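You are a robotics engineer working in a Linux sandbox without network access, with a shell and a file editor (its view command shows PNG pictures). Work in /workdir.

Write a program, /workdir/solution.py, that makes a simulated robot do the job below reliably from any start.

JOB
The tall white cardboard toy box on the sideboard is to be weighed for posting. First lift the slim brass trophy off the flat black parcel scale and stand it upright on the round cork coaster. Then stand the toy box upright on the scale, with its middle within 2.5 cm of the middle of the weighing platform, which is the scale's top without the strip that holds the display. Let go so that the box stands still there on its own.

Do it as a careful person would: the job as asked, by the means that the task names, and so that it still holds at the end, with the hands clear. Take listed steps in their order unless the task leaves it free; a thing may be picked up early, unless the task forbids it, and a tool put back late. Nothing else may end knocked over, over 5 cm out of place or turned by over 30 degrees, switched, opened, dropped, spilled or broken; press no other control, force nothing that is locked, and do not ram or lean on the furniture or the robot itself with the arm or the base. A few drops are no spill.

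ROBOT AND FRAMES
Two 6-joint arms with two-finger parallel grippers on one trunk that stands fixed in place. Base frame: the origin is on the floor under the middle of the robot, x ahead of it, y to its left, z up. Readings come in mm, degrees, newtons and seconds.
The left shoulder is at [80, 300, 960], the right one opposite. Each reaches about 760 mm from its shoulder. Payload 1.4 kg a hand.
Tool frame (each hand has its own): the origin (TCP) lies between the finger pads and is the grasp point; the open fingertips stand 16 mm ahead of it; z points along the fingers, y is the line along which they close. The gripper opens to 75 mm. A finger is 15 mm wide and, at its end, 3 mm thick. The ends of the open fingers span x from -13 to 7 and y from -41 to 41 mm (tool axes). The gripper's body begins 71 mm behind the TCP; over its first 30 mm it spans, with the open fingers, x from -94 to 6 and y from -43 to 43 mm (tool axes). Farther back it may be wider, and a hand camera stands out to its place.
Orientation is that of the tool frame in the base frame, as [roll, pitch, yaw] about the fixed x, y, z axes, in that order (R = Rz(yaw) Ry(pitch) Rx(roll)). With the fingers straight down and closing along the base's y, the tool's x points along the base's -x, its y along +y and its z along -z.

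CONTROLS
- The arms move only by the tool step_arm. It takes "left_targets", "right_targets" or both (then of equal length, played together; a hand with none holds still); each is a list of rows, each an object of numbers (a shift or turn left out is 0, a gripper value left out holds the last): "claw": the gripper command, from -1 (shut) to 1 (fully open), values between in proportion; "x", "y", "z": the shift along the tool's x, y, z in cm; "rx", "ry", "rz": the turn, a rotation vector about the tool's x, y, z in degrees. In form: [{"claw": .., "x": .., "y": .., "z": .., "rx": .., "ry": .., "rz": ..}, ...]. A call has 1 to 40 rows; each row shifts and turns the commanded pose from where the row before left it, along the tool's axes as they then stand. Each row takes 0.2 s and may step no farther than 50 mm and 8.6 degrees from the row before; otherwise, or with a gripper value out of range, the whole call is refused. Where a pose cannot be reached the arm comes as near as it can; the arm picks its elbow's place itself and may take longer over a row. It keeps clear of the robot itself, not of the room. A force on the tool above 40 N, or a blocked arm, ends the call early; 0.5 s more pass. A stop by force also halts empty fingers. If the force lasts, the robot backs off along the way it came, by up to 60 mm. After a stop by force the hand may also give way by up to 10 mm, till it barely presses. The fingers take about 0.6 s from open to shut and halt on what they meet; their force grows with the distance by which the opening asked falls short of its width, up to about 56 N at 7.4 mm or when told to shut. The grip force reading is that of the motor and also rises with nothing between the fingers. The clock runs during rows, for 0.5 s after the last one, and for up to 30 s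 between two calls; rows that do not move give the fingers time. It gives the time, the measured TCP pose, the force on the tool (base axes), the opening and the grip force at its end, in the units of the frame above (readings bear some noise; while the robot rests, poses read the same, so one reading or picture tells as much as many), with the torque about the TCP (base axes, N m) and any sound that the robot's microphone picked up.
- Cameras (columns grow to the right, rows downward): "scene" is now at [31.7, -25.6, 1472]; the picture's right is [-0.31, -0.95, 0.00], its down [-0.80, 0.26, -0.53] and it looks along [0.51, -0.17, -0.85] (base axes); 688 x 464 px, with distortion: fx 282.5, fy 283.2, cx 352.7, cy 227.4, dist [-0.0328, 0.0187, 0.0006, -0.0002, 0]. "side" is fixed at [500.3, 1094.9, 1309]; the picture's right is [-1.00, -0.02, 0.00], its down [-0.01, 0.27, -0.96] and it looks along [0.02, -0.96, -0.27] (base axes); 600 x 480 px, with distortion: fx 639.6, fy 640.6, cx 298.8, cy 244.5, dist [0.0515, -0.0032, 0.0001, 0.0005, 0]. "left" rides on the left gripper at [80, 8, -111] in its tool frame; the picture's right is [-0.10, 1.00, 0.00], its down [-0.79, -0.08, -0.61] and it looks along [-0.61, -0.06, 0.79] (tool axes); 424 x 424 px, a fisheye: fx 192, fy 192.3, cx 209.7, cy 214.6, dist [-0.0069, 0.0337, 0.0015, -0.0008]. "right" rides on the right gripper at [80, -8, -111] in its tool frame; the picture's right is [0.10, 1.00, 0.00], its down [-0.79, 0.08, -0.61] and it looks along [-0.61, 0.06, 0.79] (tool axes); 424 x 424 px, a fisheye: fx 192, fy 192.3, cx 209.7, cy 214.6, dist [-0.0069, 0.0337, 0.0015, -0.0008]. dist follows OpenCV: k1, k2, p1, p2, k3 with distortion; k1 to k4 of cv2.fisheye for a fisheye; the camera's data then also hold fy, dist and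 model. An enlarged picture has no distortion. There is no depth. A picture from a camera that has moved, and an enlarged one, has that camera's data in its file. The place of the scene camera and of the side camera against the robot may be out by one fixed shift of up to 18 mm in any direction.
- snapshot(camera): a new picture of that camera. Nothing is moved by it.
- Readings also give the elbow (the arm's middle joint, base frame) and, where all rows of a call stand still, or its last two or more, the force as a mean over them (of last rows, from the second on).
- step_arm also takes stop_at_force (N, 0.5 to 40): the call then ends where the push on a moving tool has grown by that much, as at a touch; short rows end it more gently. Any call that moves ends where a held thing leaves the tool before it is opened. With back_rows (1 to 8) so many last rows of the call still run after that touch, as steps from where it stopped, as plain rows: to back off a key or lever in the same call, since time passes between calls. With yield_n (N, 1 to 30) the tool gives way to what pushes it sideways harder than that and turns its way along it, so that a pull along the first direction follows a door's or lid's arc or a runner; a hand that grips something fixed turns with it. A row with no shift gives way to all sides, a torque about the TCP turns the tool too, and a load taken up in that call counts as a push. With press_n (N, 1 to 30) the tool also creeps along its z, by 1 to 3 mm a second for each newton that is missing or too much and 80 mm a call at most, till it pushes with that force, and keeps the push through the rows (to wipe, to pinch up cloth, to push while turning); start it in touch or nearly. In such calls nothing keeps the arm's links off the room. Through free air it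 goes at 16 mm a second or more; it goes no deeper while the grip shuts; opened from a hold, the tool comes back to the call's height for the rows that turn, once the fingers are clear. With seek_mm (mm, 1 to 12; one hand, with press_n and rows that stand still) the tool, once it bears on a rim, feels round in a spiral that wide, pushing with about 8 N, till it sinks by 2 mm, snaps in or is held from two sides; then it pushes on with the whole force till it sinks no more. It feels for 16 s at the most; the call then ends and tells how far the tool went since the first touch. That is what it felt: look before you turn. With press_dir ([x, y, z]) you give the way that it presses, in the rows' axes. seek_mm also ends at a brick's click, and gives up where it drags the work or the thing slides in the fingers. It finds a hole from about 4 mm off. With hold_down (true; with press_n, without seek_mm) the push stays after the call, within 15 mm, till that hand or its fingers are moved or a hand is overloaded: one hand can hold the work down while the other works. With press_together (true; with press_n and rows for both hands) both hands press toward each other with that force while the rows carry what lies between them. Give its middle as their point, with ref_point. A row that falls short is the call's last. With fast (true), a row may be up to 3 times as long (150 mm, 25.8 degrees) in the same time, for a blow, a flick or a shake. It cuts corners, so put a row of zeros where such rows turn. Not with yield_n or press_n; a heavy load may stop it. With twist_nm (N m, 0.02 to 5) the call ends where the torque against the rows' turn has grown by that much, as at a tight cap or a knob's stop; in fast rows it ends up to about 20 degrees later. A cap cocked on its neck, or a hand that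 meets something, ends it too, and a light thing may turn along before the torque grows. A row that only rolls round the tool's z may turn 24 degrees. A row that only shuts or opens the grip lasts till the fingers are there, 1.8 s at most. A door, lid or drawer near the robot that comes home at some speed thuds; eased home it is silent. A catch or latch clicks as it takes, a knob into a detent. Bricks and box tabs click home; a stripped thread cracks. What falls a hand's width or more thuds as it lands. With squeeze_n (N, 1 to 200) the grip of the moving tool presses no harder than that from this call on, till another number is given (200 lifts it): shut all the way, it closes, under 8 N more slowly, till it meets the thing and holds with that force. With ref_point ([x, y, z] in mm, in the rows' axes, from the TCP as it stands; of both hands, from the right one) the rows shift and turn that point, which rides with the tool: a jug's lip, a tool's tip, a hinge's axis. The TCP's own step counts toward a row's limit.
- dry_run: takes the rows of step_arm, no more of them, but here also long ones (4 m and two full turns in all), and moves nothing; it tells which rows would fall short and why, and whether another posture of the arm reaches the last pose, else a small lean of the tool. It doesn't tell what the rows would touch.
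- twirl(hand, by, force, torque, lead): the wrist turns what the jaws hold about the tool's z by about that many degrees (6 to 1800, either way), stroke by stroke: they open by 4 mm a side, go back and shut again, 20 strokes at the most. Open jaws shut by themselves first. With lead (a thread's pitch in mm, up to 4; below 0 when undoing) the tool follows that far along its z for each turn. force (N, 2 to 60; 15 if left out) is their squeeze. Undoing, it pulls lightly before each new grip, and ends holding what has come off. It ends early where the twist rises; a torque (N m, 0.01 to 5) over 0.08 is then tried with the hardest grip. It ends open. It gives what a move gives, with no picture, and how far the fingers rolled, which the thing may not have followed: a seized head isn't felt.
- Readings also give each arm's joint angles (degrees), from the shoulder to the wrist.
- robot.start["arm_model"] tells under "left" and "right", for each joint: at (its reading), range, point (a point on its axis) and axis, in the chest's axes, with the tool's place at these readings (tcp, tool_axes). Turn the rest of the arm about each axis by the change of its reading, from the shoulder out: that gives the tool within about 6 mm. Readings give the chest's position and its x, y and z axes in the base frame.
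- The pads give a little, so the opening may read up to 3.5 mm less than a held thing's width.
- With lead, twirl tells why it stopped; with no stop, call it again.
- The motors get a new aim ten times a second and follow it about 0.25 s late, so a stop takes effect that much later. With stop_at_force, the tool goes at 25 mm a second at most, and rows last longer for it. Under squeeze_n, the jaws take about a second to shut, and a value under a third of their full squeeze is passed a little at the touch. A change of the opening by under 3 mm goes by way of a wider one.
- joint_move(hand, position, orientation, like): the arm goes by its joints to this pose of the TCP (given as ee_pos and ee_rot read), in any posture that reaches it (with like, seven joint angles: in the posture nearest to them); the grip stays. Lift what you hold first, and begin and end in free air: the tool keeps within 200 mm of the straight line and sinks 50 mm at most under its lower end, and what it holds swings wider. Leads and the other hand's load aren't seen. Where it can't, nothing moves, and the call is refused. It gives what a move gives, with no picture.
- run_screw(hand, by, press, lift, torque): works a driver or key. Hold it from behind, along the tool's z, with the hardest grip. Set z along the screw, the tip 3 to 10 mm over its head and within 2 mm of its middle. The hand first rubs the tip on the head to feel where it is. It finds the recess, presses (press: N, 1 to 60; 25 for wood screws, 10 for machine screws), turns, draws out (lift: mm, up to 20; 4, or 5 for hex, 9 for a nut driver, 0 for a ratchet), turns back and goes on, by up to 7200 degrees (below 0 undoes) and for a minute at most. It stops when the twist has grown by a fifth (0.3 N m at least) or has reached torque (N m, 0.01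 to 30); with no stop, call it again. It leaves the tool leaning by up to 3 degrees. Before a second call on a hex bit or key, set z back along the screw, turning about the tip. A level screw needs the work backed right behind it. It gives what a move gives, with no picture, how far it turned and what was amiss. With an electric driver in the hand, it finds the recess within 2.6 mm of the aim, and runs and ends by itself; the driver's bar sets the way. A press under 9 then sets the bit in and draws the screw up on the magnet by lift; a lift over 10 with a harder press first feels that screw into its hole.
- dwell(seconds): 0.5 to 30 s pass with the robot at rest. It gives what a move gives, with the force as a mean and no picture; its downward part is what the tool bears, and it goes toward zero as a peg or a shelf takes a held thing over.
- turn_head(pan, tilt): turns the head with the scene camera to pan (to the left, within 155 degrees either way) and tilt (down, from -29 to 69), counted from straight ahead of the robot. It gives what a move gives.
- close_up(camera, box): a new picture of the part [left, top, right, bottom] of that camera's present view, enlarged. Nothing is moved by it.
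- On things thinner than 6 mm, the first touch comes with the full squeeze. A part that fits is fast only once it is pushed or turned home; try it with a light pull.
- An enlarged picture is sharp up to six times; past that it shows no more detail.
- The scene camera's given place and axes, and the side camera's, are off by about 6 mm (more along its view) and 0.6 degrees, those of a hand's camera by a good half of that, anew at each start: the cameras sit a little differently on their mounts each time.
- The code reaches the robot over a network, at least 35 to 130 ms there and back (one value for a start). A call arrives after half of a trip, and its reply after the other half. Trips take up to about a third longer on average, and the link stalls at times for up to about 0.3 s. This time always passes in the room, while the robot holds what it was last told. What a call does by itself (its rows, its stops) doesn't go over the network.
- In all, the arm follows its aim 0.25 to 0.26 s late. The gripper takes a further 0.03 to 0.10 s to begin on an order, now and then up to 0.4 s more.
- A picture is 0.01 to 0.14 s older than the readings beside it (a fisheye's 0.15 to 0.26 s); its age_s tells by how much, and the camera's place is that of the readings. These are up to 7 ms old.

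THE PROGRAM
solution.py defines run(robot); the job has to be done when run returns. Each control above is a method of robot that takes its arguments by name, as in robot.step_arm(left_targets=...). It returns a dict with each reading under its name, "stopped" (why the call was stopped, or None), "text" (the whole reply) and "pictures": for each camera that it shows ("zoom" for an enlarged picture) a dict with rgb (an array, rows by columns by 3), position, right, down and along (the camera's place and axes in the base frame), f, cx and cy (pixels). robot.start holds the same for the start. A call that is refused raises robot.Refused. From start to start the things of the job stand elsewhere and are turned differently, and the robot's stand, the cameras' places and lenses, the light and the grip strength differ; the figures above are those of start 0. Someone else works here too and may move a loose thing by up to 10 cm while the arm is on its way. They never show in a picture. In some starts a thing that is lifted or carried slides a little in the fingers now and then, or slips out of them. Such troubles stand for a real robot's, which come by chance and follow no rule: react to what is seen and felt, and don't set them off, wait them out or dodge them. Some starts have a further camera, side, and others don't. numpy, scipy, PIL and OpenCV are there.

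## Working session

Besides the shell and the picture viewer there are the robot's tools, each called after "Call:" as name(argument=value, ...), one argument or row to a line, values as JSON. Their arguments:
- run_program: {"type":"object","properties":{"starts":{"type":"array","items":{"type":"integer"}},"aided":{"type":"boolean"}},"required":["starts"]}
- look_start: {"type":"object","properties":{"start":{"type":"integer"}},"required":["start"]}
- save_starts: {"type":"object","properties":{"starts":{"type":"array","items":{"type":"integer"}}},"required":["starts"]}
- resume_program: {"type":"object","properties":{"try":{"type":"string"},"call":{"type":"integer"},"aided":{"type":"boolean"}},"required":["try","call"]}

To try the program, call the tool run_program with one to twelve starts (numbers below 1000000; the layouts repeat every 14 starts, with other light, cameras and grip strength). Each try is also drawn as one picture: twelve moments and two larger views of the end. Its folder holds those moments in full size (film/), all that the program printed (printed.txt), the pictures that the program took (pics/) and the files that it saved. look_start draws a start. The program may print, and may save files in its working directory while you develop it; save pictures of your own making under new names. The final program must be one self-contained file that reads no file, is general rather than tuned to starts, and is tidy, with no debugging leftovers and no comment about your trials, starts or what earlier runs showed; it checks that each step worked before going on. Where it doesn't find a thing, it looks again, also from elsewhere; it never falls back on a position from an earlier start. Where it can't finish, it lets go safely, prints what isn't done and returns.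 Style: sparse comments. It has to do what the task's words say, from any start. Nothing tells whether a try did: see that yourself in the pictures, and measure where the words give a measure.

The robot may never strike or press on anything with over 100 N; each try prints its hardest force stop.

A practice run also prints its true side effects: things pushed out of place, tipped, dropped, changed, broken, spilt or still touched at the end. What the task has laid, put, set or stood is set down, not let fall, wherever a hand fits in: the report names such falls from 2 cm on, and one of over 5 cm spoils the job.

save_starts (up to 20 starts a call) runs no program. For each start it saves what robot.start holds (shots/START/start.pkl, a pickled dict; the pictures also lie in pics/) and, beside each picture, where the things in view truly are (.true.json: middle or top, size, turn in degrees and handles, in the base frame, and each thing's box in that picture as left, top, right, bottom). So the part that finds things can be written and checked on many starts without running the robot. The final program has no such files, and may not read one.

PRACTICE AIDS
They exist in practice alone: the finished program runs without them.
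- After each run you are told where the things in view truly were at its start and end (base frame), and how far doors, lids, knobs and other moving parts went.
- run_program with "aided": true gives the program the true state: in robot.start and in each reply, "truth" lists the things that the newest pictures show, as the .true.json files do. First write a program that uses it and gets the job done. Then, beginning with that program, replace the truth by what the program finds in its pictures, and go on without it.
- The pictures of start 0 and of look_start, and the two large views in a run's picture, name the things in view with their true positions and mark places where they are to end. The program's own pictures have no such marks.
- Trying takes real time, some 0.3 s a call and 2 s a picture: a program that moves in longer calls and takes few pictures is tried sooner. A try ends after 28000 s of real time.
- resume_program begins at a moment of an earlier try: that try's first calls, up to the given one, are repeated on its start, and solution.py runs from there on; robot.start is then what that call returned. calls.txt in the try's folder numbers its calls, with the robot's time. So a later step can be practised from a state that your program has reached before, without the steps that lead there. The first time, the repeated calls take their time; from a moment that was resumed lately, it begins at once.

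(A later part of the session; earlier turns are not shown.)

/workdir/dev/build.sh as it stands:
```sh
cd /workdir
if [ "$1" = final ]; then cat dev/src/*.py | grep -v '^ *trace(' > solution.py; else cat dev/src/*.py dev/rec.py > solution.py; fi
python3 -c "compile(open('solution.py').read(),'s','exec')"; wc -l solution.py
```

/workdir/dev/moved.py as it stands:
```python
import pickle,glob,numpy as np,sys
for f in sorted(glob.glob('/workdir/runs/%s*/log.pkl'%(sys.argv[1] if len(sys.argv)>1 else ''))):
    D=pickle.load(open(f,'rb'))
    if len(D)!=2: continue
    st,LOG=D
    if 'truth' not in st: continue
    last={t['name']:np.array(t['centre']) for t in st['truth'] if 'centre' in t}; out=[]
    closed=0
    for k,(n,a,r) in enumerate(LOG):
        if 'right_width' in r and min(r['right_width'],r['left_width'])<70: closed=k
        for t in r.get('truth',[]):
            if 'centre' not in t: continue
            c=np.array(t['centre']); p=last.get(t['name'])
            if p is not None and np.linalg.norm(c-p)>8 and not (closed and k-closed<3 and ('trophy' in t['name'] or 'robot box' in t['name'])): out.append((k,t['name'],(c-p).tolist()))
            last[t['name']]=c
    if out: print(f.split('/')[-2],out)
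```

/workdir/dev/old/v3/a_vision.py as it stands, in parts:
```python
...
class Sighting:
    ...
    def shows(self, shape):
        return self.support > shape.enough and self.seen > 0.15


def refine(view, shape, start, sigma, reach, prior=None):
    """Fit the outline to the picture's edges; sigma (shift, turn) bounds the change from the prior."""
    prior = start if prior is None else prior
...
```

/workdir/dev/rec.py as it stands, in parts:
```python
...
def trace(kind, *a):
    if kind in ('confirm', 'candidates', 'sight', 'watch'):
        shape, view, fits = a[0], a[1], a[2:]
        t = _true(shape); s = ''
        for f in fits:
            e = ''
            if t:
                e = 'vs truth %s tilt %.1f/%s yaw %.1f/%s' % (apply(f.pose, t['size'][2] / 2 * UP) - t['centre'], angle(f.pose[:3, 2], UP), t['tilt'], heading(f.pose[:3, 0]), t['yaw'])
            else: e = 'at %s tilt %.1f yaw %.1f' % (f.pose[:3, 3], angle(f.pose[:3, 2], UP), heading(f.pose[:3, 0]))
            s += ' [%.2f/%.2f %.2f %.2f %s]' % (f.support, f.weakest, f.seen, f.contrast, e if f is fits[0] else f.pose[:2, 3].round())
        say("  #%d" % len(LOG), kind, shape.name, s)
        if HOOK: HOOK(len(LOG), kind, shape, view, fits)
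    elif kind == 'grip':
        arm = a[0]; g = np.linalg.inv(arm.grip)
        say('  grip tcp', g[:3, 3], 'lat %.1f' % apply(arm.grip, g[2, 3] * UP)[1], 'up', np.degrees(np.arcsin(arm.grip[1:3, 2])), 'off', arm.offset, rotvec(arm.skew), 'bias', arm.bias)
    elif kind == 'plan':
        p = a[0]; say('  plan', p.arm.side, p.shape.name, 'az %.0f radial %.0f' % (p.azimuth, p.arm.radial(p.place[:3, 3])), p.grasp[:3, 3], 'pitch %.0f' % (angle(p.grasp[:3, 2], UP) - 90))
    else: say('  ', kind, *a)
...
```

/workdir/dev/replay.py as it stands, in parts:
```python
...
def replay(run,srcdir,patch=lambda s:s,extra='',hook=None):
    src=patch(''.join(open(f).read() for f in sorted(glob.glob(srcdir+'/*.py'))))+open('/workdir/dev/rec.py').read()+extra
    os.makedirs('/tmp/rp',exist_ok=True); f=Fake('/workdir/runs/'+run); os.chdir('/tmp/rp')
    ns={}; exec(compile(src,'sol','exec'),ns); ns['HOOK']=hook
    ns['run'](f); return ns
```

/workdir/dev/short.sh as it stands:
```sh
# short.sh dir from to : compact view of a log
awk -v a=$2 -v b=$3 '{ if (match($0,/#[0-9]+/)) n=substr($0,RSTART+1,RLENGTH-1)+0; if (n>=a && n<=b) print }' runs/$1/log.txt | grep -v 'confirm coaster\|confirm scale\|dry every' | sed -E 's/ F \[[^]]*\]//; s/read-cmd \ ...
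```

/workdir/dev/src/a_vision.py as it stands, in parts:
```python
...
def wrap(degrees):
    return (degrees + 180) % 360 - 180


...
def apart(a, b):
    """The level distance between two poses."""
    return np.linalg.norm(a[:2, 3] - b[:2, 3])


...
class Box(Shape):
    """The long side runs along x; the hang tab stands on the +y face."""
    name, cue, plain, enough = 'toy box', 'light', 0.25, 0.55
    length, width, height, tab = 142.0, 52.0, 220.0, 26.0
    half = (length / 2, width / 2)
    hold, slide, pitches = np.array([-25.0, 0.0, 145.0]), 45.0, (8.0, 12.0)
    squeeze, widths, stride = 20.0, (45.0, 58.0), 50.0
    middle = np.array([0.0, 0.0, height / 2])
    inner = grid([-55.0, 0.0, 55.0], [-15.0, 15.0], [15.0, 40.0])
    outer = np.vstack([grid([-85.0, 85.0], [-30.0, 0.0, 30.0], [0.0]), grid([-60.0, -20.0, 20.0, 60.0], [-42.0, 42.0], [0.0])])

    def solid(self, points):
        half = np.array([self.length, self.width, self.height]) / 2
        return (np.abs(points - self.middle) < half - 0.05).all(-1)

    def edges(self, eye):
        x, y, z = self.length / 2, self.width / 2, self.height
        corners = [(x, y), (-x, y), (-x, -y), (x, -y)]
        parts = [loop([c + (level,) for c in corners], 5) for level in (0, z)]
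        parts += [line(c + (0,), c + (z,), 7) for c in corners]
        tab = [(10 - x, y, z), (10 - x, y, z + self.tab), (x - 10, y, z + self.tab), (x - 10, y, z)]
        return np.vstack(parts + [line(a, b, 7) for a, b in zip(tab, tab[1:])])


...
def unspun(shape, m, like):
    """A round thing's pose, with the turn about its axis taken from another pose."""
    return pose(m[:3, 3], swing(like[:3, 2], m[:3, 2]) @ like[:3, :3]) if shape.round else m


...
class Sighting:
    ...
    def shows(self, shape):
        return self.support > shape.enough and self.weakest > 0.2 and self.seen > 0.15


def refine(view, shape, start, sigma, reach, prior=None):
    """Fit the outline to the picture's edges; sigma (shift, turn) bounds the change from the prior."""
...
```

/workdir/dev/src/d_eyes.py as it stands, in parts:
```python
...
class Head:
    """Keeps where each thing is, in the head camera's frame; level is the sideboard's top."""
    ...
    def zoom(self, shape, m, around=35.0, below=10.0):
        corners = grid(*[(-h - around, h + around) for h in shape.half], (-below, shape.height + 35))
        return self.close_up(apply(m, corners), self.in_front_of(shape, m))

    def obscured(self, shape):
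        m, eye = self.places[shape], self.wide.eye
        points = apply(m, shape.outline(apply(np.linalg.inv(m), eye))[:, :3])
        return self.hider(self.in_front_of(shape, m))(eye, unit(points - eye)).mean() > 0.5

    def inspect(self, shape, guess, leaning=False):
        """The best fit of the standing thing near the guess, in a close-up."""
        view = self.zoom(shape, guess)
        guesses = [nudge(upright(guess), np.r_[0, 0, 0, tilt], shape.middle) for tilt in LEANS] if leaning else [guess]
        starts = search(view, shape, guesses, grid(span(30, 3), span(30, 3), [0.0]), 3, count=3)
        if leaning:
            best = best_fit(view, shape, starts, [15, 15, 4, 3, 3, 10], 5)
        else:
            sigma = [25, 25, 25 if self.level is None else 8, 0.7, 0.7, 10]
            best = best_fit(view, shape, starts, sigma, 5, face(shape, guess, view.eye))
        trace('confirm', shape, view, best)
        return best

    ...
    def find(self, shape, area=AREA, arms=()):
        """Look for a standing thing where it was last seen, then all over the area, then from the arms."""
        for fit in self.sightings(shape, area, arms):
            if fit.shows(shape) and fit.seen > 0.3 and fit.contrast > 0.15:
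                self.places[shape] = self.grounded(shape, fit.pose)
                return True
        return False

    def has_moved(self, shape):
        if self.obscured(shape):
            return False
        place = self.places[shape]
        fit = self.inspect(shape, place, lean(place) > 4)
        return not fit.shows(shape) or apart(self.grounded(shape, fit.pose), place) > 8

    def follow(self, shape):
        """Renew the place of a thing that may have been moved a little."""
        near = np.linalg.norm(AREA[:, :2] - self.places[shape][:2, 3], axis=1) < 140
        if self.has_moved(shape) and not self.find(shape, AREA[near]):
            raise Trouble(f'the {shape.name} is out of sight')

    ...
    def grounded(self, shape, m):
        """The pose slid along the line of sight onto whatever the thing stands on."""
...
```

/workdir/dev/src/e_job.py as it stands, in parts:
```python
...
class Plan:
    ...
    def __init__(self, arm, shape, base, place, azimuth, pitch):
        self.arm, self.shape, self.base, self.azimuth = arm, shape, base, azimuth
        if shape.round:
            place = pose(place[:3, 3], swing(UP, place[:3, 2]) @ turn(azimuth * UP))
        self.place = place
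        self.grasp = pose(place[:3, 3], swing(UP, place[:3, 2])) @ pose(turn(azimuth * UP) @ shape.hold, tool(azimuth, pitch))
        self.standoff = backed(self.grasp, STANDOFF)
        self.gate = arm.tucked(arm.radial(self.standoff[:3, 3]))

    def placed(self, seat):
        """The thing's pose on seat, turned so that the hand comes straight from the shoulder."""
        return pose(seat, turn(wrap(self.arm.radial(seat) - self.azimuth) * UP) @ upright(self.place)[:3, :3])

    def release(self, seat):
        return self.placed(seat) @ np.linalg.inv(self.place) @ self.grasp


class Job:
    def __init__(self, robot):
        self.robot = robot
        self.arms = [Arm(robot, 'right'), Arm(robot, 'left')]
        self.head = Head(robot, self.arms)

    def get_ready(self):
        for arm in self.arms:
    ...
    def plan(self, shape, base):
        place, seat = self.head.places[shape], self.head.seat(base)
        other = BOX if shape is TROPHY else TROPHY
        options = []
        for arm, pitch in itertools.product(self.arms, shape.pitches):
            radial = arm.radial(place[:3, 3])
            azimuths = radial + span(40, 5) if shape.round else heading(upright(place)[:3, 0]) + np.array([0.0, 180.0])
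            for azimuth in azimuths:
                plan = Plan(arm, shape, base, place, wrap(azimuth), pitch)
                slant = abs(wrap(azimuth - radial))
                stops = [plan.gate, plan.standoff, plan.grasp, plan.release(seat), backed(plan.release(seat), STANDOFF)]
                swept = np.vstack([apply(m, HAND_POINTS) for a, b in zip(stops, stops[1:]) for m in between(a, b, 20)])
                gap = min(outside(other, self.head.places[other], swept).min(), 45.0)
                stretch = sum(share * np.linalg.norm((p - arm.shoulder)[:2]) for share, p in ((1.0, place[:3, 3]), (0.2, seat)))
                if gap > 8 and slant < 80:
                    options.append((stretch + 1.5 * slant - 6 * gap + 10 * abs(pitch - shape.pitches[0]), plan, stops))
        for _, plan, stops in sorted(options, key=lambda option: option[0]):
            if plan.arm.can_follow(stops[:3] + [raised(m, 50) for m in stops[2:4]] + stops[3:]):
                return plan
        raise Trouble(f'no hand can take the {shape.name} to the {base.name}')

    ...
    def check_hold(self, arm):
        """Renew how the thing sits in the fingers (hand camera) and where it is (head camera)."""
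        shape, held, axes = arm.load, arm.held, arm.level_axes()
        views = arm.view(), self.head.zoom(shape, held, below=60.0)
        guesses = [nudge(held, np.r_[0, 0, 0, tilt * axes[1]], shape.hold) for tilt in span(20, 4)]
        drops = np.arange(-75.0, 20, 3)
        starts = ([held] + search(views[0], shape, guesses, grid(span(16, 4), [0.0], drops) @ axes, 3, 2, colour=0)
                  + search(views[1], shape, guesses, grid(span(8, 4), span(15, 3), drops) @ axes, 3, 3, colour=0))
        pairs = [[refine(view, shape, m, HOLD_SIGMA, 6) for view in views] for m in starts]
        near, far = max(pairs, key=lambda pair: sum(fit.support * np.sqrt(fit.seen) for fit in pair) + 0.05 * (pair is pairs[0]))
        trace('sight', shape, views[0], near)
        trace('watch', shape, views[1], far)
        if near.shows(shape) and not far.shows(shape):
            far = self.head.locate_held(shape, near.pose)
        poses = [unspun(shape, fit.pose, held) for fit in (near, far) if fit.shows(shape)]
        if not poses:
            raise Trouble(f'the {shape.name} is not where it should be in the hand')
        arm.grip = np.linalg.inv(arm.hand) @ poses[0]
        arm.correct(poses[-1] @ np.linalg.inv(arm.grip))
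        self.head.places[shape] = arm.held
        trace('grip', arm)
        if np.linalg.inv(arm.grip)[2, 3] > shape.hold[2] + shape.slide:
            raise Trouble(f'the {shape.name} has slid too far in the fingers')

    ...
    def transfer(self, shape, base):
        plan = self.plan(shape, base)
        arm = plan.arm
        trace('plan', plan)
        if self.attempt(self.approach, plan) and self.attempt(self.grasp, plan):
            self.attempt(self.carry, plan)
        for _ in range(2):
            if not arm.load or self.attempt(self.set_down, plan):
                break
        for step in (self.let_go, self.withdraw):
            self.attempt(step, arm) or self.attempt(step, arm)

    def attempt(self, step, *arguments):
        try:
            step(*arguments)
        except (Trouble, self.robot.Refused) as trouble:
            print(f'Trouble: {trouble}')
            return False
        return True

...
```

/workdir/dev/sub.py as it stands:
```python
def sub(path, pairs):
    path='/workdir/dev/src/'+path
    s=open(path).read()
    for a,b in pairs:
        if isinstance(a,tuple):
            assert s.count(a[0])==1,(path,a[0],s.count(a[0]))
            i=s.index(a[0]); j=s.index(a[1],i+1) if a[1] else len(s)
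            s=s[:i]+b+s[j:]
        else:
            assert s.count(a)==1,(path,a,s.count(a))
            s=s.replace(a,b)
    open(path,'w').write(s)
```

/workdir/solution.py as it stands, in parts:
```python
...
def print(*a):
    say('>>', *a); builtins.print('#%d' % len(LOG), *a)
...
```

```bash
cd /workdir; cat > /tmp/e.py <<'EOF'
import sys; sys.path.insert(0,'/workdir/dev')
from sub import sub
sub('d_eyes.py',[
(("    def obscured(self, shape):","    def inspect("),""),
(("    def has_moved(self, shape):","    def follow("),
'''    def has_moved(self, shape):
        """Whether the thing's place is in plain view and the thing is no longer there."""
        place = self.places[shape]
        view = self.zoom(shape, place)
        fit = refine(view, shape, place, [6, 6, 6, 1, 1, 3], 5)
        trace('still', shape, view, fit)
        return fit.seen > 0.45 and (not fit.shows(shape) or apart(self.grounded(shape, fit.pose), place) > 8)

'''),
])
sub('e_job.py',[
("""        self.arm, self.shape, self.base, self.azimuth = arm, shape, base, azimuth
""","""        self.arm, self.shape, self.base, self.azimuth, self.pitch = arm, shape, base, azimuth, pitch
"""),
("""    def release(self, seat):
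        return self.placed(seat) @ np.linalg.inv(self.place) @ self.grasp
""","""    def release(self, seat):
        return self.placed(seat) @ np.linalg.inv(self.place) @ self.grasp

    def resembles(self, other):
        return ((self.arm, self.shape, self.pitch) == (other.arm, other.shape, other.pitch)
                and abs(wrap(self.azimuth - other.azimuth)) < 12 and apart(self.place, other.place) < 8)
"""),
("""        self.head = Head(robot, self.arms)
""","""        self.head = Head(robot, self.arms)
        self.failed = []
"""),
("""                if gap > 8 and slant < 80:
                    options.append((stretch + 1.5 * slant - 6 * gap + 10 * abs(pitch - shape.pitches[0]), plan, stops))
""","""                awkward = 1.5 * slant + 10 * abs(pitch - shape.pitches[0]) + 90 * sum(map(plan.resembles, self.failed))
                if gap > 8 and slant < 80:
                    options.append((stretch + awkward - 6 * gap, plan, stops))
"""),
("""        if self.attempt(self.approach, plan) and self.attempt(self.grasp, plan):
            self.attempt(self.carry, plan)
""","""        if self.attempt(self.approach, plan) and self.attempt(self.grasp, plan):
            self.attempt(self.carry, plan)
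        else:
            self.failed.append(plan)
"""),
])
s=open('/workdir/dev/rec.py').read()
s=s.replace("if kind in ('confirm', 'candidates', 'sight', 'watch'):","if kind in ('confirm', 'candidates', 'sight', 'watch', 'still'):")
open('/workdir/dev/rec.py','w').write(s)
EOF
python3 /tmp/e.py; grep -n obscured dev/src/*.py; sed -i "s/grep -v 'confirm coaster/grep -v 'still coaster\\\\|still scale\\\\|confirm coaster/" dev/short.sh; cat dev/short.sh; sh dev/build.sh
```

```text
# short.sh dir from to : compact view of a log
awk -v a=$2 -v b=$3 '{ if (match($0,/#[0-9]+/)) n=substr($0,RSTART+1,RLENGTH-1)+0; if (n>=a && n<=b) print }' runs/$1/log.txt | grep -v 'still coaster\|still scale\|confirm coaster\|confirm scale\|dry every' | sed -E 's/ F \[[^]]*\]//; s/read-cmd \[ *([^ ]+) +([^ ]+) +([^ ]+)[^]]*\]/rc \3/; s/ off \[.*//; s/ yaw [^]]*\]/]/; s/vs truth //; s/ +/ /g' | cut -c1-170
1135 solution.py
```

Call:
run_program(
  starts=[33,38,39,40],
  aided=true,
)

```text
start 33: the program ran to its end; ended at 178 s after 200 calls; force stops 0; side effects: none; picture: runs/020_start33/film.png
truly, at the start (base frame, mm): brass trophy middle [598.0, -80.0, 949.0], turned -90.0 degrees; coaster top [503.0, 131.0, 840.0], turned 165.0 degrees; toy robot box middle [570.0, -260.0, 958.0], turned 0.0 degrees; parcel scale pan top [598.0, -80.0, 852.0], turned -90.0 degrees; wooden souvenir block middle [500.0, 389.0, 897.0], turned -90.0 degrees; coaster middle [503.0, 131.0, 837.0], turned 165.0 degrees; keepsake chest drawer middle [637.0, 238.0, 857.0], slid to 0.0 (shut 0.0, open 90.0); sideboard drawer middle [541.0, 158.0, 736.0], slid to 0.0 (shut 0.0, open 195.0); parcel scale tare button middle [494.0, -135.0, 854.0], slid to -0.0 (shut 0.0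, open 2.0); keepsake chest middle [657.0, 238.0, 890.0], turned -90.0 degrees; keepsake chest lid middle [655.0, 238.0, 954.0], turned to -0.0 degrees (shut 0.0, open 92.0); camera middle [635.0, 194.0, 1011.0], turned -90.0 degrees; forest picture block middle [545.0, 597.0, 874.0], turned -90.0 degrees; parcel scale middle [580.0, -80.0, 843.0], turned -90.0 degrees; model ship middle [602.0, 680.0, 1036.0], turned -90.0 degrees; right light bar button middle [672.0, -493.0, 956.0], slid to -0.0 (shut 0.0, open 3.0)
truly, at the end (base frame, mm): brass trophy middle [503.0, 131.0, 937.0], turned -63.0 degrees; coaster top [503.0, 131.0, 840.0], turned 165.0 degrees; toy robot box middle [599.0, -79.0, 976.0], turned 22.0 degrees; parcel scale pan top [598.0, -80.0, 852.0], turned -90.0 degrees; wooden souvenir block middle [500.0, 389.0, 897.0], turned -90.0 degrees; parcel scale tare button middle [494.0, -135.0, 854.0], slid to -0.0 (shut 0.0, open 2.0); coaster middle [503.0, 131.0, 837.0], turned 165.0 degrees; keepsake chest lid middle [655.0, 238.0, 954.0], turned to -0.0 degrees (shut 0.0, open 92.0); camera middle [635.0, 194.0, 1011.0], turned -90.0 degrees; keepsake chest drawer middle [637.0, 238.0, 857.0], slid to 0.0 (shut 0.0, open 90.0); forest picture block middle [545.0, 597.0, 874.0], turned -90.0 degrees; keepsake chest middle [657.0, 238.0, 890.0], turned -90.0 degrees; sideboard drawer middle [541.0, 158.0, 736.0], slid to 0.0 (shut 0.0, open 195.0); parcel scale middle [580.0, -80.0, 843.0], turned -90.0 degrees; model ship middle [602.0, 680.0, 1036.0], turned -90.0 degrees
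truly, parts that move: keepsake chest drawer slides from 0 (shut) to 90 (open) mm: 0 at the start, 0 to 0 on the way, 0 at the end; sideboard drawer slides from 0 (shut) to 195 (open) mm: 0 at the start, 0 to 0 on the way, 0 at the end; parcel scale tare button slides from 0 (shut) to 2 (open) mm: -0 at the start, -0 to -0 on the way, -0 at the end; keepsake chest lid turns from 0 (shut) to 92 (open) degrees: -0 at the start, -0 to -0 on the way, -0 at the end; right light bar button slides from 0 (shut) to 3 (open) mm: -0 at the start, -0 to -0 on the way, -0 at the end
#48 Trouble: the trophy is not between the fingers
#200 Done: the trophy stands on the coaster and the toy box on the scale.
#200 cpu 32

start 38: the program ran to its end; ended at 137 s after 151 calls; force stops 0; side effects: none; picture: runs/020_start38/film.png
truly, at the start (base frame, mm): brass trophy middle [598.0, -130.0, 949.0], turned -90.0 degrees; coaster top [471.0, 134.0, 840.0], turned -82.0 degrees; toy robot box middle [570.0, -310.0, 958.0], turned 0.0 degrees; parcel scale pan top [598.0, -130.0, 852.0], turned -90.0 degrees; wooden souvenir block middle [500.0, 339.0, 897.0], turned -90.0 degrees; coaster middle [471.0, 134.0, 837.0], turned -82.0 degrees; parcel scale tare button middle [494.0, -185.0, 854.0], slid to -0.0 (shut 0.0, open 2.0); keepsake chest drawer middle [637.0, 188.0, 857.0], slid to 0.0 (shut 0.0, open 90.0); sideboard drawer middle [541.0, 108.0, 736.0], slid to 0.0 (shut 0.0, open 195.0); forest picture block middle [545.0, 547.0, 874.0], turned -90.0 degrees; keepsake chest middle [657.0, 188.0, 890.0], turned -90.0 degrees; keepsake chest lid middle [655.0, 188.0, 954.0], turned to -0.0 degrees (shut 0.0, open 92.0); camera middle [635.0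, 144.0, 1011.0], turned -90.0 degrees; parcel scale middle [580.0, -130.0, 843.0], turned -90.0 degrees; model ship middle [602.0, 630.0, 1036.0], turned -90.0 degrees; right light bar button middle [672.0, -543.0, 956.0], slid to -0.0 (shut 0.0, open 3.0)
truly, at the end (base frame, mm): brass trophy middle [474.0, 136.0, 937.0], turned -62.0 degrees; coaster top [471.0, 134.0, 840.0], turned -82.0 degrees; toy robot box middle [598.0, -129.0, 976.0], turned 18.0 degrees; parcel scale pan top [598.0, -130.0, 852.0], turned -90.0 degrees; wooden souvenir block middle [500.0, 339.0, 897.0], turned -90.0 degrees; parcel scale tare button middle [494.0, -185.0, 854.0], slid to -0.0 (shut 0.0, open 2.0); coaster middle [471.0, 134.0, 837.0], turned -82.0 degrees; forest picture block middle [545.0, 547.0, 874.0], turned -90.0 degrees; parcel scale middle [580.0, -130.0, 843.0], turned -90.0 degrees; keepsake chest lid middle [655.0, 188.0, 954.0], turned to -0.0 degrees (shut 0.0, open 92.0); model ship middle [602.0, 630.0, 1036.0], turned -90.0 degrees; keepsake chest drawer middle [637.0, 188.0, 857.0], slid to 0.0 (shut 0.0, open 90.0); camera middle [635.0, 144.0, 1011.0], turned -90.0 degrees; keepsake chest middle [657.0, 188.0, 890.0], turned -90.0 degrees; sideboard drawer middle [541.0, 108.0, 736.0], slid to 0.0 (shut 0.0, open 195.0)
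truly, parts that move: parcel scale tare button slides from 0 (shut) to 2 (open) mm: -0 at the start, -0 to -0 on the way, -0 at the end; keepsake chest drawer slides from 0 (shut) to 90 (open) mm: 0 at the start, 0 to 0 on the way, 0 at the end; sideboard drawer slides from 0 (shut) to 195 (open) mm: 0 at the start, 0 to 0 on the way, 0 at the end; keepsake chest lid turns from 0 (shut) to 92 (open) degrees: -0 at the start, -0 to -0 on the way, -0 at the end; right light bar button slides from 0 (shut) to 3 (open) mm: -0 at the start, -0 to -0 on the way, -0 at the end
#151 Done: the trophy stands on the coaster and the toy box on the scale.
#151 cpu 27

start 39: the program ran to its end; ended at 138 s after 153 calls; force stops 0; side effects: none; picture: runs/020_start39/film.png
truly, at the start (base frame, mm): brass trophy middle [598.0, -130.0, 949.0], turned -90.0 degrees; coaster top [461.0, 176.0, 840.0], turned -84.0 degrees; toy robot box middle [570.0, -310.0, 958.0], turned 0.0 degrees; parcel scale pan top [598.0, -130.0, 852.0], turned -90.0 degrees; wooden souvenir block middle [500.0, 339.0, 897.0], turned -90.0 degrees; coaster middle [461.0, 176.0, 837.0], turned -84.0 degrees; parcel scale tare button middle [494.0, -185.0, 854.0], slid to -0.0 (shut 0.0, open 2.0); keepsake chest drawer middle [637.0, 188.0, 857.0], slid to 0.0 (shut 0.0, open 90.0); sideboard drawer middle [541.0, 108.0, 736.0], slid to 0.0 (shut 0.0, open 195.0); forest picture block middle [545.0, 547.0, 874.0], turned -90.0 degrees; keepsake chest middle [657.0, 188.0, 890.0], turned -90.0 degrees; keepsake chest lid middle [655.0, 188.0, 954.0], turned to -0.0 degrees (shut 0.0, open 92.0); camera middle [635.0, 144.0, 1011.0], turned -90.0 degrees; parcel scale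 middle [580.0, -130.0, 843.0], turned -90.0 degrees; model ship middle [602.0, 630.0, 1036.0], turned -90.0 degrees; right light bar button middle [672.0, -543.0, 956.0], slid to -0.0 (shut 0.0, open 3.0)
truly, at the end (base frame, mm): brass trophy middle [466.0, 178.0, 937.0], turned -58.0 degrees; coaster top [461.0, 177.0, 840.0], turned -84.0 degrees; toy robot box middle [597.0, -130.0, 976.0], turned 19.0 degrees; parcel scale pan top [598.0, -130.0, 852.0], turned -90.0 degrees; wooden souvenir block middle [500.0, 339.0, 897.0], turned -90.0 degrees; coaster middle [461.0, 177.0, 837.0], turned -84.0 degrees; parcel scale tare button middle [494.0, -185.0, 854.0], slid to -0.0 (shut 0.0, open 2.0); forest picture block middle [545.0, 547.0, 874.0], turned -90.0 degrees; parcel scale middle [580.0, -130.0, 843.0], turned -90.0 degrees; keepsake chest lid middle [655.0, 188.0, 954.0], turned to -0.0 degrees (shut 0.0, open 92.0); keepsake chest drawer middle [637.0, 188.0, 857.0], slid to 0.0 (shut 0.0, open 90.0); model ship middle [602.0, 630.0, 1036.0], turned -90.0 degrees; camera middle [635.0, 144.0, 1011.0], turned -90.0 degrees; keepsake chest middle [657.0, 188.0, 890.0], turned -90.0 degrees; right light bar button middle [672.0, -543.0, 956.0], slid to -0.0 (shut 0.0, open 3.0); sideboard drawer middle [541.0, 108.0, 736.0], slid to 0.0 (shut 0.0, open 195.0)
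truly, parts that move: parcel scale tare button slides from 0 (shut) to 2 (open) mm: -0 at the start, -0 to -0 on the way, -0 at the end; keepsake chest drawer slides from 0 (shut) to 90 (open) mm: 0 at the start, 0 to 0 on the way, 0 at the end; sideboard drawer slides from 0 (shut) to 195 (open) mm: 0 at the start, 0 to 0 on the way, 0 at the end; keepsake chest lid turns from 0 (shut) to 92 (open) degrees: -0 at the start, -0 to -0 on the way, -0 at the end; right light bar button slides from 0 (shut) to 3 (open) mm: -0 at the start, -0 to -0 on the way, -0 at the end
#153 Done: the trophy stands on the coaster and the toy box on the scale.
#153 cpu 28

start 40: the program ran to its end; ended at 134 s after 156 calls; force stops 0; side effects: none; picture: runs/020_start40/film.png
truly, at the start (base frame, mm): brass trophy middle [598.0, -80.0, 949.0], turned -90.0 degrees; coaster top [476.0, 162.0, 840.0], turned -109.0 degrees; toy robot box middle [570.0, -260.0, 958.0], turned 0.0 degrees; parcel scale pan top [598.0, -80.0, 852.0], turned -90.0 degrees; wooden souvenir block middle [500.0, 389.0, 897.0], turned -90.0 degrees; coaster middle [476.0, 162.0, 837.0], turned -109.0 degrees; keepsake chest drawer middle [637.0, 238.0, 857.0], slid to 0.0 (shut 0.0, open 90.0); parcel scale tare button middle [494.0, -135.0, 854.0], slid to -0.0 (shut 0.0, open 2.0); sideboard drawer middle [541.0, 158.0, 736.0], slid to 0.0 (shut 0.0, open 195.0); keepsake chest middle [657.0, 238.0, 890.0], turned -90.0 degrees; keepsake chest lid middle [655.0, 238.0, 954.0], turned to -0.0 degrees (shut 0.0, open 92.0); camera middle [635.0, 194.0, 1011.0], turned -90.0 degrees; forest picture block middle [545.0, 597.0, 874.0], turned -90.0 degrees; parcel scale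 middle [580.0, -80.0, 843.0], turned -90.0 degrees; model ship middle [602.0, 680.0, 1036.0], turned -90.0 degrees; right light bar button middle [672.0, -493.0, 956.0], slid to -0.0 (shut 0.0, open 3.0)
truly, at the end (base frame, mm): brass trophy middle [479.0, 164.0, 937.0], turned -60.0 degrees; coaster top [476.0, 162.0, 840.0], turned -109.0 degrees; toy robot box middle [596.0, -77.0, 976.0], turned 23.0 degrees; parcel scale pan top [598.0, -80.0, 852.0], turned -90.0 degrees; wooden souvenir block middle [500.0, 389.0, 897.0], turned -90.0 degrees; coaster middle [476.0, 162.0, 837.0], turned -109.0 degrees; parcel scale tare button middle [494.0, -135.0, 854.0], slid to -0.0 (shut 0.0, open 2.0); keepsake chest lid middle [655.0, 238.0, 954.0], turned to -0.0 degrees (shut 0.0, open 92.0); camera middle [635.0, 194.0, 1011.0], turned -90.0 degrees; keepsake chest drawer middle [637.0, 238.0, 857.0], slid to 0.0 (shut 0.0, open 90.0); forest picture block middle [545.0, 597.0, 874.0], turned -90.0 degrees; keepsake chest middle [657.0, 238.0, 890.0], turned -90.0 degrees; right light bar button middle [672.0, -493.0, 956.0], slid to -0.0 (shut 0.0, open 3.0); sideboard drawer middle [541.0, 158.0, 736.0], slid to 0.0 (shut 0.0, open 195.0); parcel scale middle [580.0, -80.0, 843.0], turned -90.0 degrees; model ship middle [602.0, 680.0, 1036.0], turned -90.0 degrees
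truly, parts that move: keepsake chest drawer slides from 0 (shut) to 90 (open) mm: 0 at the start, 0 to 0 on the way, 0 at the end; parcel scale tare button slides from 0 (shut) to 2 (open) mm: -0 at the start, -0 to -0 on the way, -0 at the end; sideboard drawer slides from 0 (shut) to 195 (open) mm: 0 at the start, 0 to 0 on the way, 0 at the end; keepsake chest lid turns from 0 (shut) to 92 (open) degrees: -0 at the start, -0 to -0 on the way, -0 at the end; right light bar button slides from 0 (shut) to 3 (open) mm: -0 at the start, -0 to -0 on the way, -0 at the end
#156 Done: the trophy stands on the coaster and the toy box on the scale.
#156 cpu 28
```

```bash
cd /workdir; sh dev/short.sh 020_start33 42 58 | cut -c1-160; for s in trophy 'toy box' coaster scale; do echo "still $s (support/weakest seen), lowest with seen>0.4:"; grep -h "still $s" runs/020_*/log.txt | sed -E 's/.*  \[([0-9.]+)\/(-?[0-9.]+) ([0-9.]+).*/\1 \2 \3/' | awk '$3>0.4' | sort | head -6 | tr '\n' ';'; echo; done; python3 dev/moved.py 020
```

```text
#42 t43.4 r n3 hand [ 620. -78.5 1004.4] rc -24.9 w 38.6 g 39 b[594, -82, 950] t2
#43 t44.6 r n3 hand [ 620.5 -79.3 1005. ] rc -36.6 w 38.6 g 40 b[594, -82, 950] t2
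 #45 sight trophy [0.67/0.63 0.77 0.80 [16.9 -0.4 -1.4] tilt 1.8/2]
 #45 watch trophy [0.65/0.61 0.66 0.00 [16.2 -1. -2.5] tilt 2.0/2]
 grip tcp [ 8.3 -0.4 153.7] lat 0.4 up [ 0.3 -21.2]
#47 t46.8 r n3 hand [ 618.4 -80.7 1004.8] rc -48.2 w 38.6 g 39 b[593, -84, 950] t2
#48 t48.7 r n3 hand [ 622.4 -79.7 1055.4] rc 0. w 0.0 g 27 stopped in row 3 (right hand): the held thing left the tool; the commanded pose is now the measured o
>> Trouble: the trophy is not between the fingers
#49 t50.9 r n3 hand [ 622.4 -79.8 1055.6] rc 0.2 w 9.8 g 0
#50 t52.5 r n3 hand [ 622.3 -79.4 1055.6] rc 0.2 w 75.1 g 0
#51 t55.0 r n10 hand [ 499.7 -117.8 1053.5] rc -2.1 w 75.1 g 0
#52 t58.4 r n14 hand [ 339.4 -338.9 994.9] rc -5.1 w 75.1 g 0
 #55 confirm trophy [0.57/0.49 1.00 0.80 [ 24.6 -2. -12.4] tilt 1.0/0]
 #56 confirm toy box [0.84/0.83 1.00 0.25 [18.2 -1. -9.7] tilt 0.7/0]
 miss trophy [ 83. -216.8]
 miss toy box [ -30.3 -178.2]
 plan right trophy az 16 radial 21 [ 612.3 -83.3 1003.7] pitch 20
#58 t62.5 r n13 hand [ 484.3 -121.6 1002.8] rc -0.9 w 75.1 g 0
still trophy (support/weakest seen), lowest with seen>0.4:
0.56 0.55 0.51;0.57 0.55 0.60;0.59 0.51 0.76;0.61 0.60 0.62;0.64 0.63 0.60;0.65 0.60 0.68;
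still toy box (support/weakest seen), lowest with seen>0.4:
0.70 0.61 0.52;0.71 0.70 0.47;0.73 0.71 0.62;0.74 0.72 0.73;0.74 0.73 0.73;0.75 0.72 0.62;
still coaster (support/weakest seen), lowest with seen>0.4:
0.87 0.81 0.64;0.88 0.83 0.75;0.88 0.84 0.75;0.89 0.83 1.00;0.89 0.84 0.62;0.90 0.85 1.00;
still scale (support/weakest seen), lowest with seen>0.4:
0.66 0.53 1.00;0.67 0.52 1.00;0.67 0.54 1.00;0.68 0.56 1.00;0.70 0.68 0.78;0.71 0.62 1.00;
```

```bash
cd /workdir; cat > dev/marg.py <<'EOF'
import re,glob,sys,collections,numpy as np
D=collections.defaultdict(list)
for p in sys.argv[1:]:
  for f in glob.glob('/workdir/runs/%s*/log.txt'%p):
    for l in open(f):
        m=re.match(r' *#(\d+) (confirm|sight|watch|still) (\D+?) +\[(\S+)/(\S+) (\S+) (\S+)',l)
        if m: D[m[2],m[3]].append([float(x) for x in m.groups()[3:]])
for k,v in sorted(D.items()):
    v=np.array(v); v=v[v[:,2]>.15]
    print(k,len(v),*['%s %s'%(n,np.sort(v[:,i])[:4].tolist()) for i,n in enumerate(('sup','weak','seen','con')) if i<3 or k[0]=='confirm'])
EOF
python3 dev/marg.py 020 019_start2 019_start3[0-24-7]; sh dev/build.sh final; python3 -m pyflakes solution.py 2>&1 | head; awk 'length>130' solution.py | wc -l; awk 'length>120' solution.py | wc -l
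```

```text
('confirm', 'coaster') 107 sup [0.83, 0.85, 0.85, 0.85] weak [0.79, 0.8, 0.81, 0.82] seen [0.58, 0.61, 0.64, 0.64] con [0.41, 0.49, 0.5, 0.52]
('confirm', 'scale') 117 sup [0.58, 0.64, 0.64, 0.65] weak [0.49, 0.55, 0.56, 0.57] seen [0.73, 0.74, 0.74, 0.74] con [0.69, 0.69, 0.69, 0.69]
('confirm', 'toy box') 94 sup [0.69, 0.69, 0.72, 0.72] weak [0.61, 0.65, 0.67, 0.67] seen [0.47, 0.59, 0.63, 0.63] con [0.25, 0.25, 0.25, 0.25]
('confirm', 'trophy') 65 sup [0.53, 0.55, 0.56, 0.56] weak [0.49, 0.5, 0.51, 0.51] seen [0.46, 0.5, 0.5, 0.56] con [0.0, 0.0, 0.0, 0.0]
('sight', 'toy box') 188 sup [0.59, 0.6, 0.63, 0.63] weak [0.17, 0.22, 0.26, 0.32] seen [0.25, 0.25, 0.25, 0.25]
('sight', 'trophy') 187 sup [0.5, 0.5, 0.5, 0.51] weak [0.42, 0.44, 0.45, 0.45] seen [0.73, 0.74, 0.75, 0.75]
('still', 'coaster') 31 sup [0.87, 0.88, 0.88, 0.89] weak [0.81, 0.83, 0.83, 0.84] seen [0.54, 0.62, 0.62, 0.64]
('still', 'scale') 34 sup [0.66, 0.67, 0.67, 0.68] weak [0.52, 0.53, 0.54, 0.56] seen [0.73, 0.74, 0.74, 0.74]
('still', 'toy box') 24 sup [0.7, 0.71, 0.73, 0.74] weak [0.61, 0.7, 0.71, 0.72] seen [0.47, 0.52, 0.62, 0.62]
('still', 'trophy') 26 sup [0.56, 0.57, 0.57, 0.59] weak [0.5, 0.51, 0.52, 0.55] seen [0.18, 0.19, 0.2, 0.2]
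('watch', 'toy box') 110 sup [0.65, 0.72, 0.73, 0.74] weak [0.58, 0.66, 0.67, 0.67] seen [0.49, 0.52, 0.53, 0.53]
('watch', 'trophy') 97 sup [0.52, 0.54, 0.56, 0.57] weak [0.41, 0.43, 0.47, 0.47] seen [0.3, 0.32, 0.35, 0.36]
1058 solution.py
python3.13: No module named pyflakes
3
15
```

```bash
cd /workdir; for d in runs/01[6789]* runs/020*; do awk -v d=$d '/^#[0-9]+ t/{w=$0; sub(/.* w /,"",w); sub(/ .*/,"",w)} /sight toy box/{ s=$0; sub(/.*  \[/,"",s); split(s,a,/[\/ ]/); if (a[1]<0.68 || a[2]<0.33) print d, $1, "w",w, a[1],a[2],a[3] }' $d/log.txt; done
```

```text
runs/016_start23 #59 w 51.7 0.71 0.29 0.29
runs/017_start24 #117 w 74.5 0.27 0.14 1.00
runs/017_start24 #171 w 51.4 0.67 0.28 0.29
runs/017_start25 #192 w 74.6 0.07 0.05 1.00
runs/017_start25 #241 w 51.0 0.68 0.25 0.25
runs/017_start26 #115 w 74.8 0.41 0.38 1.00
runs/017_start27 #120 w 75.0 0.35 0.31 1.00
runs/018_start25 #116 w 75.0 0.67 0.12 1.00
runs/018_start25 #161 w 51.1 0.66 0.26 0.27
runs/019_start28 #88 w 74.8 0.63 0.58 1.00
runs/019_start28 #92 w 74.8 0.59 0.54 1.00
runs/019_start28 #95 w 74.8 0.60 0.55 0.85
runs/019_start32 #92 w 75.1 0.76 0.26 0.72
runs/019_start35 #124 w 51.2 0.70 0.32 0.26
runs/019_start35 #137 w 51.2 0.67 0.52 0.27
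runs/019_start37 #92 w 75.1 0.75 0.32 0.77
runs/020_start39 #99 w 74.6 0.83 0.22 0.74
runs/020_start39 #127 w 51.4 0.63 0.17 0.29
```

```bash
cd /workdir; cat > /tmp/e.py <<'EOF'
import sys; sys.path.insert(0,'/workdir/dev')
from sub import sub
sub('a_vision.py',[
("""        return self.support > shape.enough and self.weakest > 0.2 and self.seen > 0.15
""","""        return self.support > shape.enough and self.seen > 0.15

    def pins_down(self, shape):
        return self.shows(shape) and self.weakest > 0.3
"""),
("'toy box', 'light', 0.25, 0.55","'toy box', 'light', 0.25, 0.48"),
])
sub('d_eyes.py',[
("if fit.shows(shape) and fit.seen > 0.3","if fit.pins_down(shape) and fit.seen > 0.3"),
("(not fit.shows(shape) or apart(","(not fit.pins_down(shape) or apart("),
])
sub('e_job.py',[
("""        if near.shows(shape) and not far.shows(shape):
""","""        if near.shows(shape) and not far.pins_down(shape):
"""),
("""        poses = [unspun(shape, fit.pose, held) for fit in (near, far) if fit.shows(shape)]
""","""        fits = ((near, near.shows(shape)), (far, far.pins_down(shape)))
        poses = [unspun(shape, fit.pose, held) for fit, good in fits if good]
"""),
("""        near, far = max(pairs, key=lambda pair: sum(fit.support * np.sqrt(fit.seen) for fit in pair) + 0.05 * (pair is pairs[0]))
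""","""        evidence = [sum(fit.support * np.sqrt(fit.seen) for fit in pair) for pair in pairs]
        near, far = pairs[np.argmax(evidence) if max(evidence) > evidence[0] + 0.05 else 0]
"""),
])
EOF
python3 /tmp/e.py; sh dev/build.sh final; awk 'length>120 {print NR": "$0}' solution.py; python3 - <<'EOF'
import ast,re,collections
s=open('/workdir/solution.py').read(); t=ast.parse(s)
names=collections.Counter(re.findall(r'[A-Za-z_]\w*',s))
print('single-use names:',[n for n,c in names.items() if c==1 and any((isinstance(x,(ast.FunctionDef,ast.ClassDef)) and x.name==n) or (isinstance(x,ast.Name) and x.id==n and isinstance(x.ctx,ast.Store)) or (isinstance(x,ast.Attribute) and x.attr==n and isinstance(x.ctx,ast.Store)) for x in ast.walk(t))])
for f in ast.walk(t):
    if isinstance(f,ast.FunctionDef):
        st={x.id for x in ast.walk(f) if isinstance(x,ast.Name) and isinstance(x.ctx,ast.Store)}|{a.arg for a in f.args.args}
        ld={x.id for x in ast.walk(f) if isinstance(x,ast.Name) and isinstance(x.ctx,ast.Load)}
        u=st-ld-{'_','self'}
        if u: print(f.name,u)
EOF
```

```text
1063 solution.py
179:     outer = np.vstack([grid([0.0], [-20.0, 20.0], np.arange(80.0, 135, 10)), grid([0.0], [-31.0, 31.0], [160.0, 175.0, 190.0])])
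201:                     parts += [arc(z * UP, r, middle + low, middle + high, 4), arc(z * UP, r, middle - high, middle - low, 4)]
214:     outer = np.vstack([grid([-85.0, 85.0], [-30.0, 0.0, 30.0], [0.0]), grid([-60.0, -20.0, 20.0, 60.0], [-42.0, 42.0], [0.0])])
234:     strokes = np.array([[(8, 39.5, 7), (8, 43.2, -12)], [(8, 43.6, -14), (8, 55.8, -45)], [(-8, 37.5, 10), (-30, 37.5, -19)]])
295:         xy = cv2.fisheye.undistortPoints(uv, camera, self.dist[:4]) if self.fisheye else cv2.undistortPoints(uv, camera, self.dist)
404:     places = uv[:, None, None] + offsets[:, None, None] * normals[:, None, None] + span(2, 1)[:, None] * along[:, None, None]
459:             change = np.linalg.solve(weighted @ jacobian + np.diag(sigma ** -2), weighted @ offsets - delta / sigma ** 2)
710:         return [s for s in TALL if s is not shape and s in self.places and distance(s, self.places[s]) < distance(shape, m)]
838:         self.grasp = pose(place[:3, 3], swing(UP, place[:3, 2])) @ pose(turn(azimuth * UP) @ shape.hold, tool(azimuth, pitch))
880:                 stretch = sum(share * np.linalg.norm((p - arm.shoulder)[:2]) for share, p in ((1.0, place[:3, 3]), (0.2, seat)))
895:         starts = search(view, shape, guesses, grid(span(slack, 2 * step), span(slack, step), span(slack, step)) @ axes, step)
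908:         for distance, slack, step, tries in ((STANDOFF, 15, 20, 2), (85, 12, 20, 3), (85, 9, 20, 2), (42, 9, 12, 1), (0, 9, 12, 2)):
977:                 self.bring(arm, self.next_stop(plan.shape, at_height(at, height), at_height(goal, height)), step=12, within=5, tries=2)
984:         way_back = [m for m in [held] + between(held, upright(plan.place), 8) if self.head.clearance(plan.shape, m) > 15]
single-use names: ['run']
edges {'eye'}
edges {'eye'}
edges {'eye'}
```

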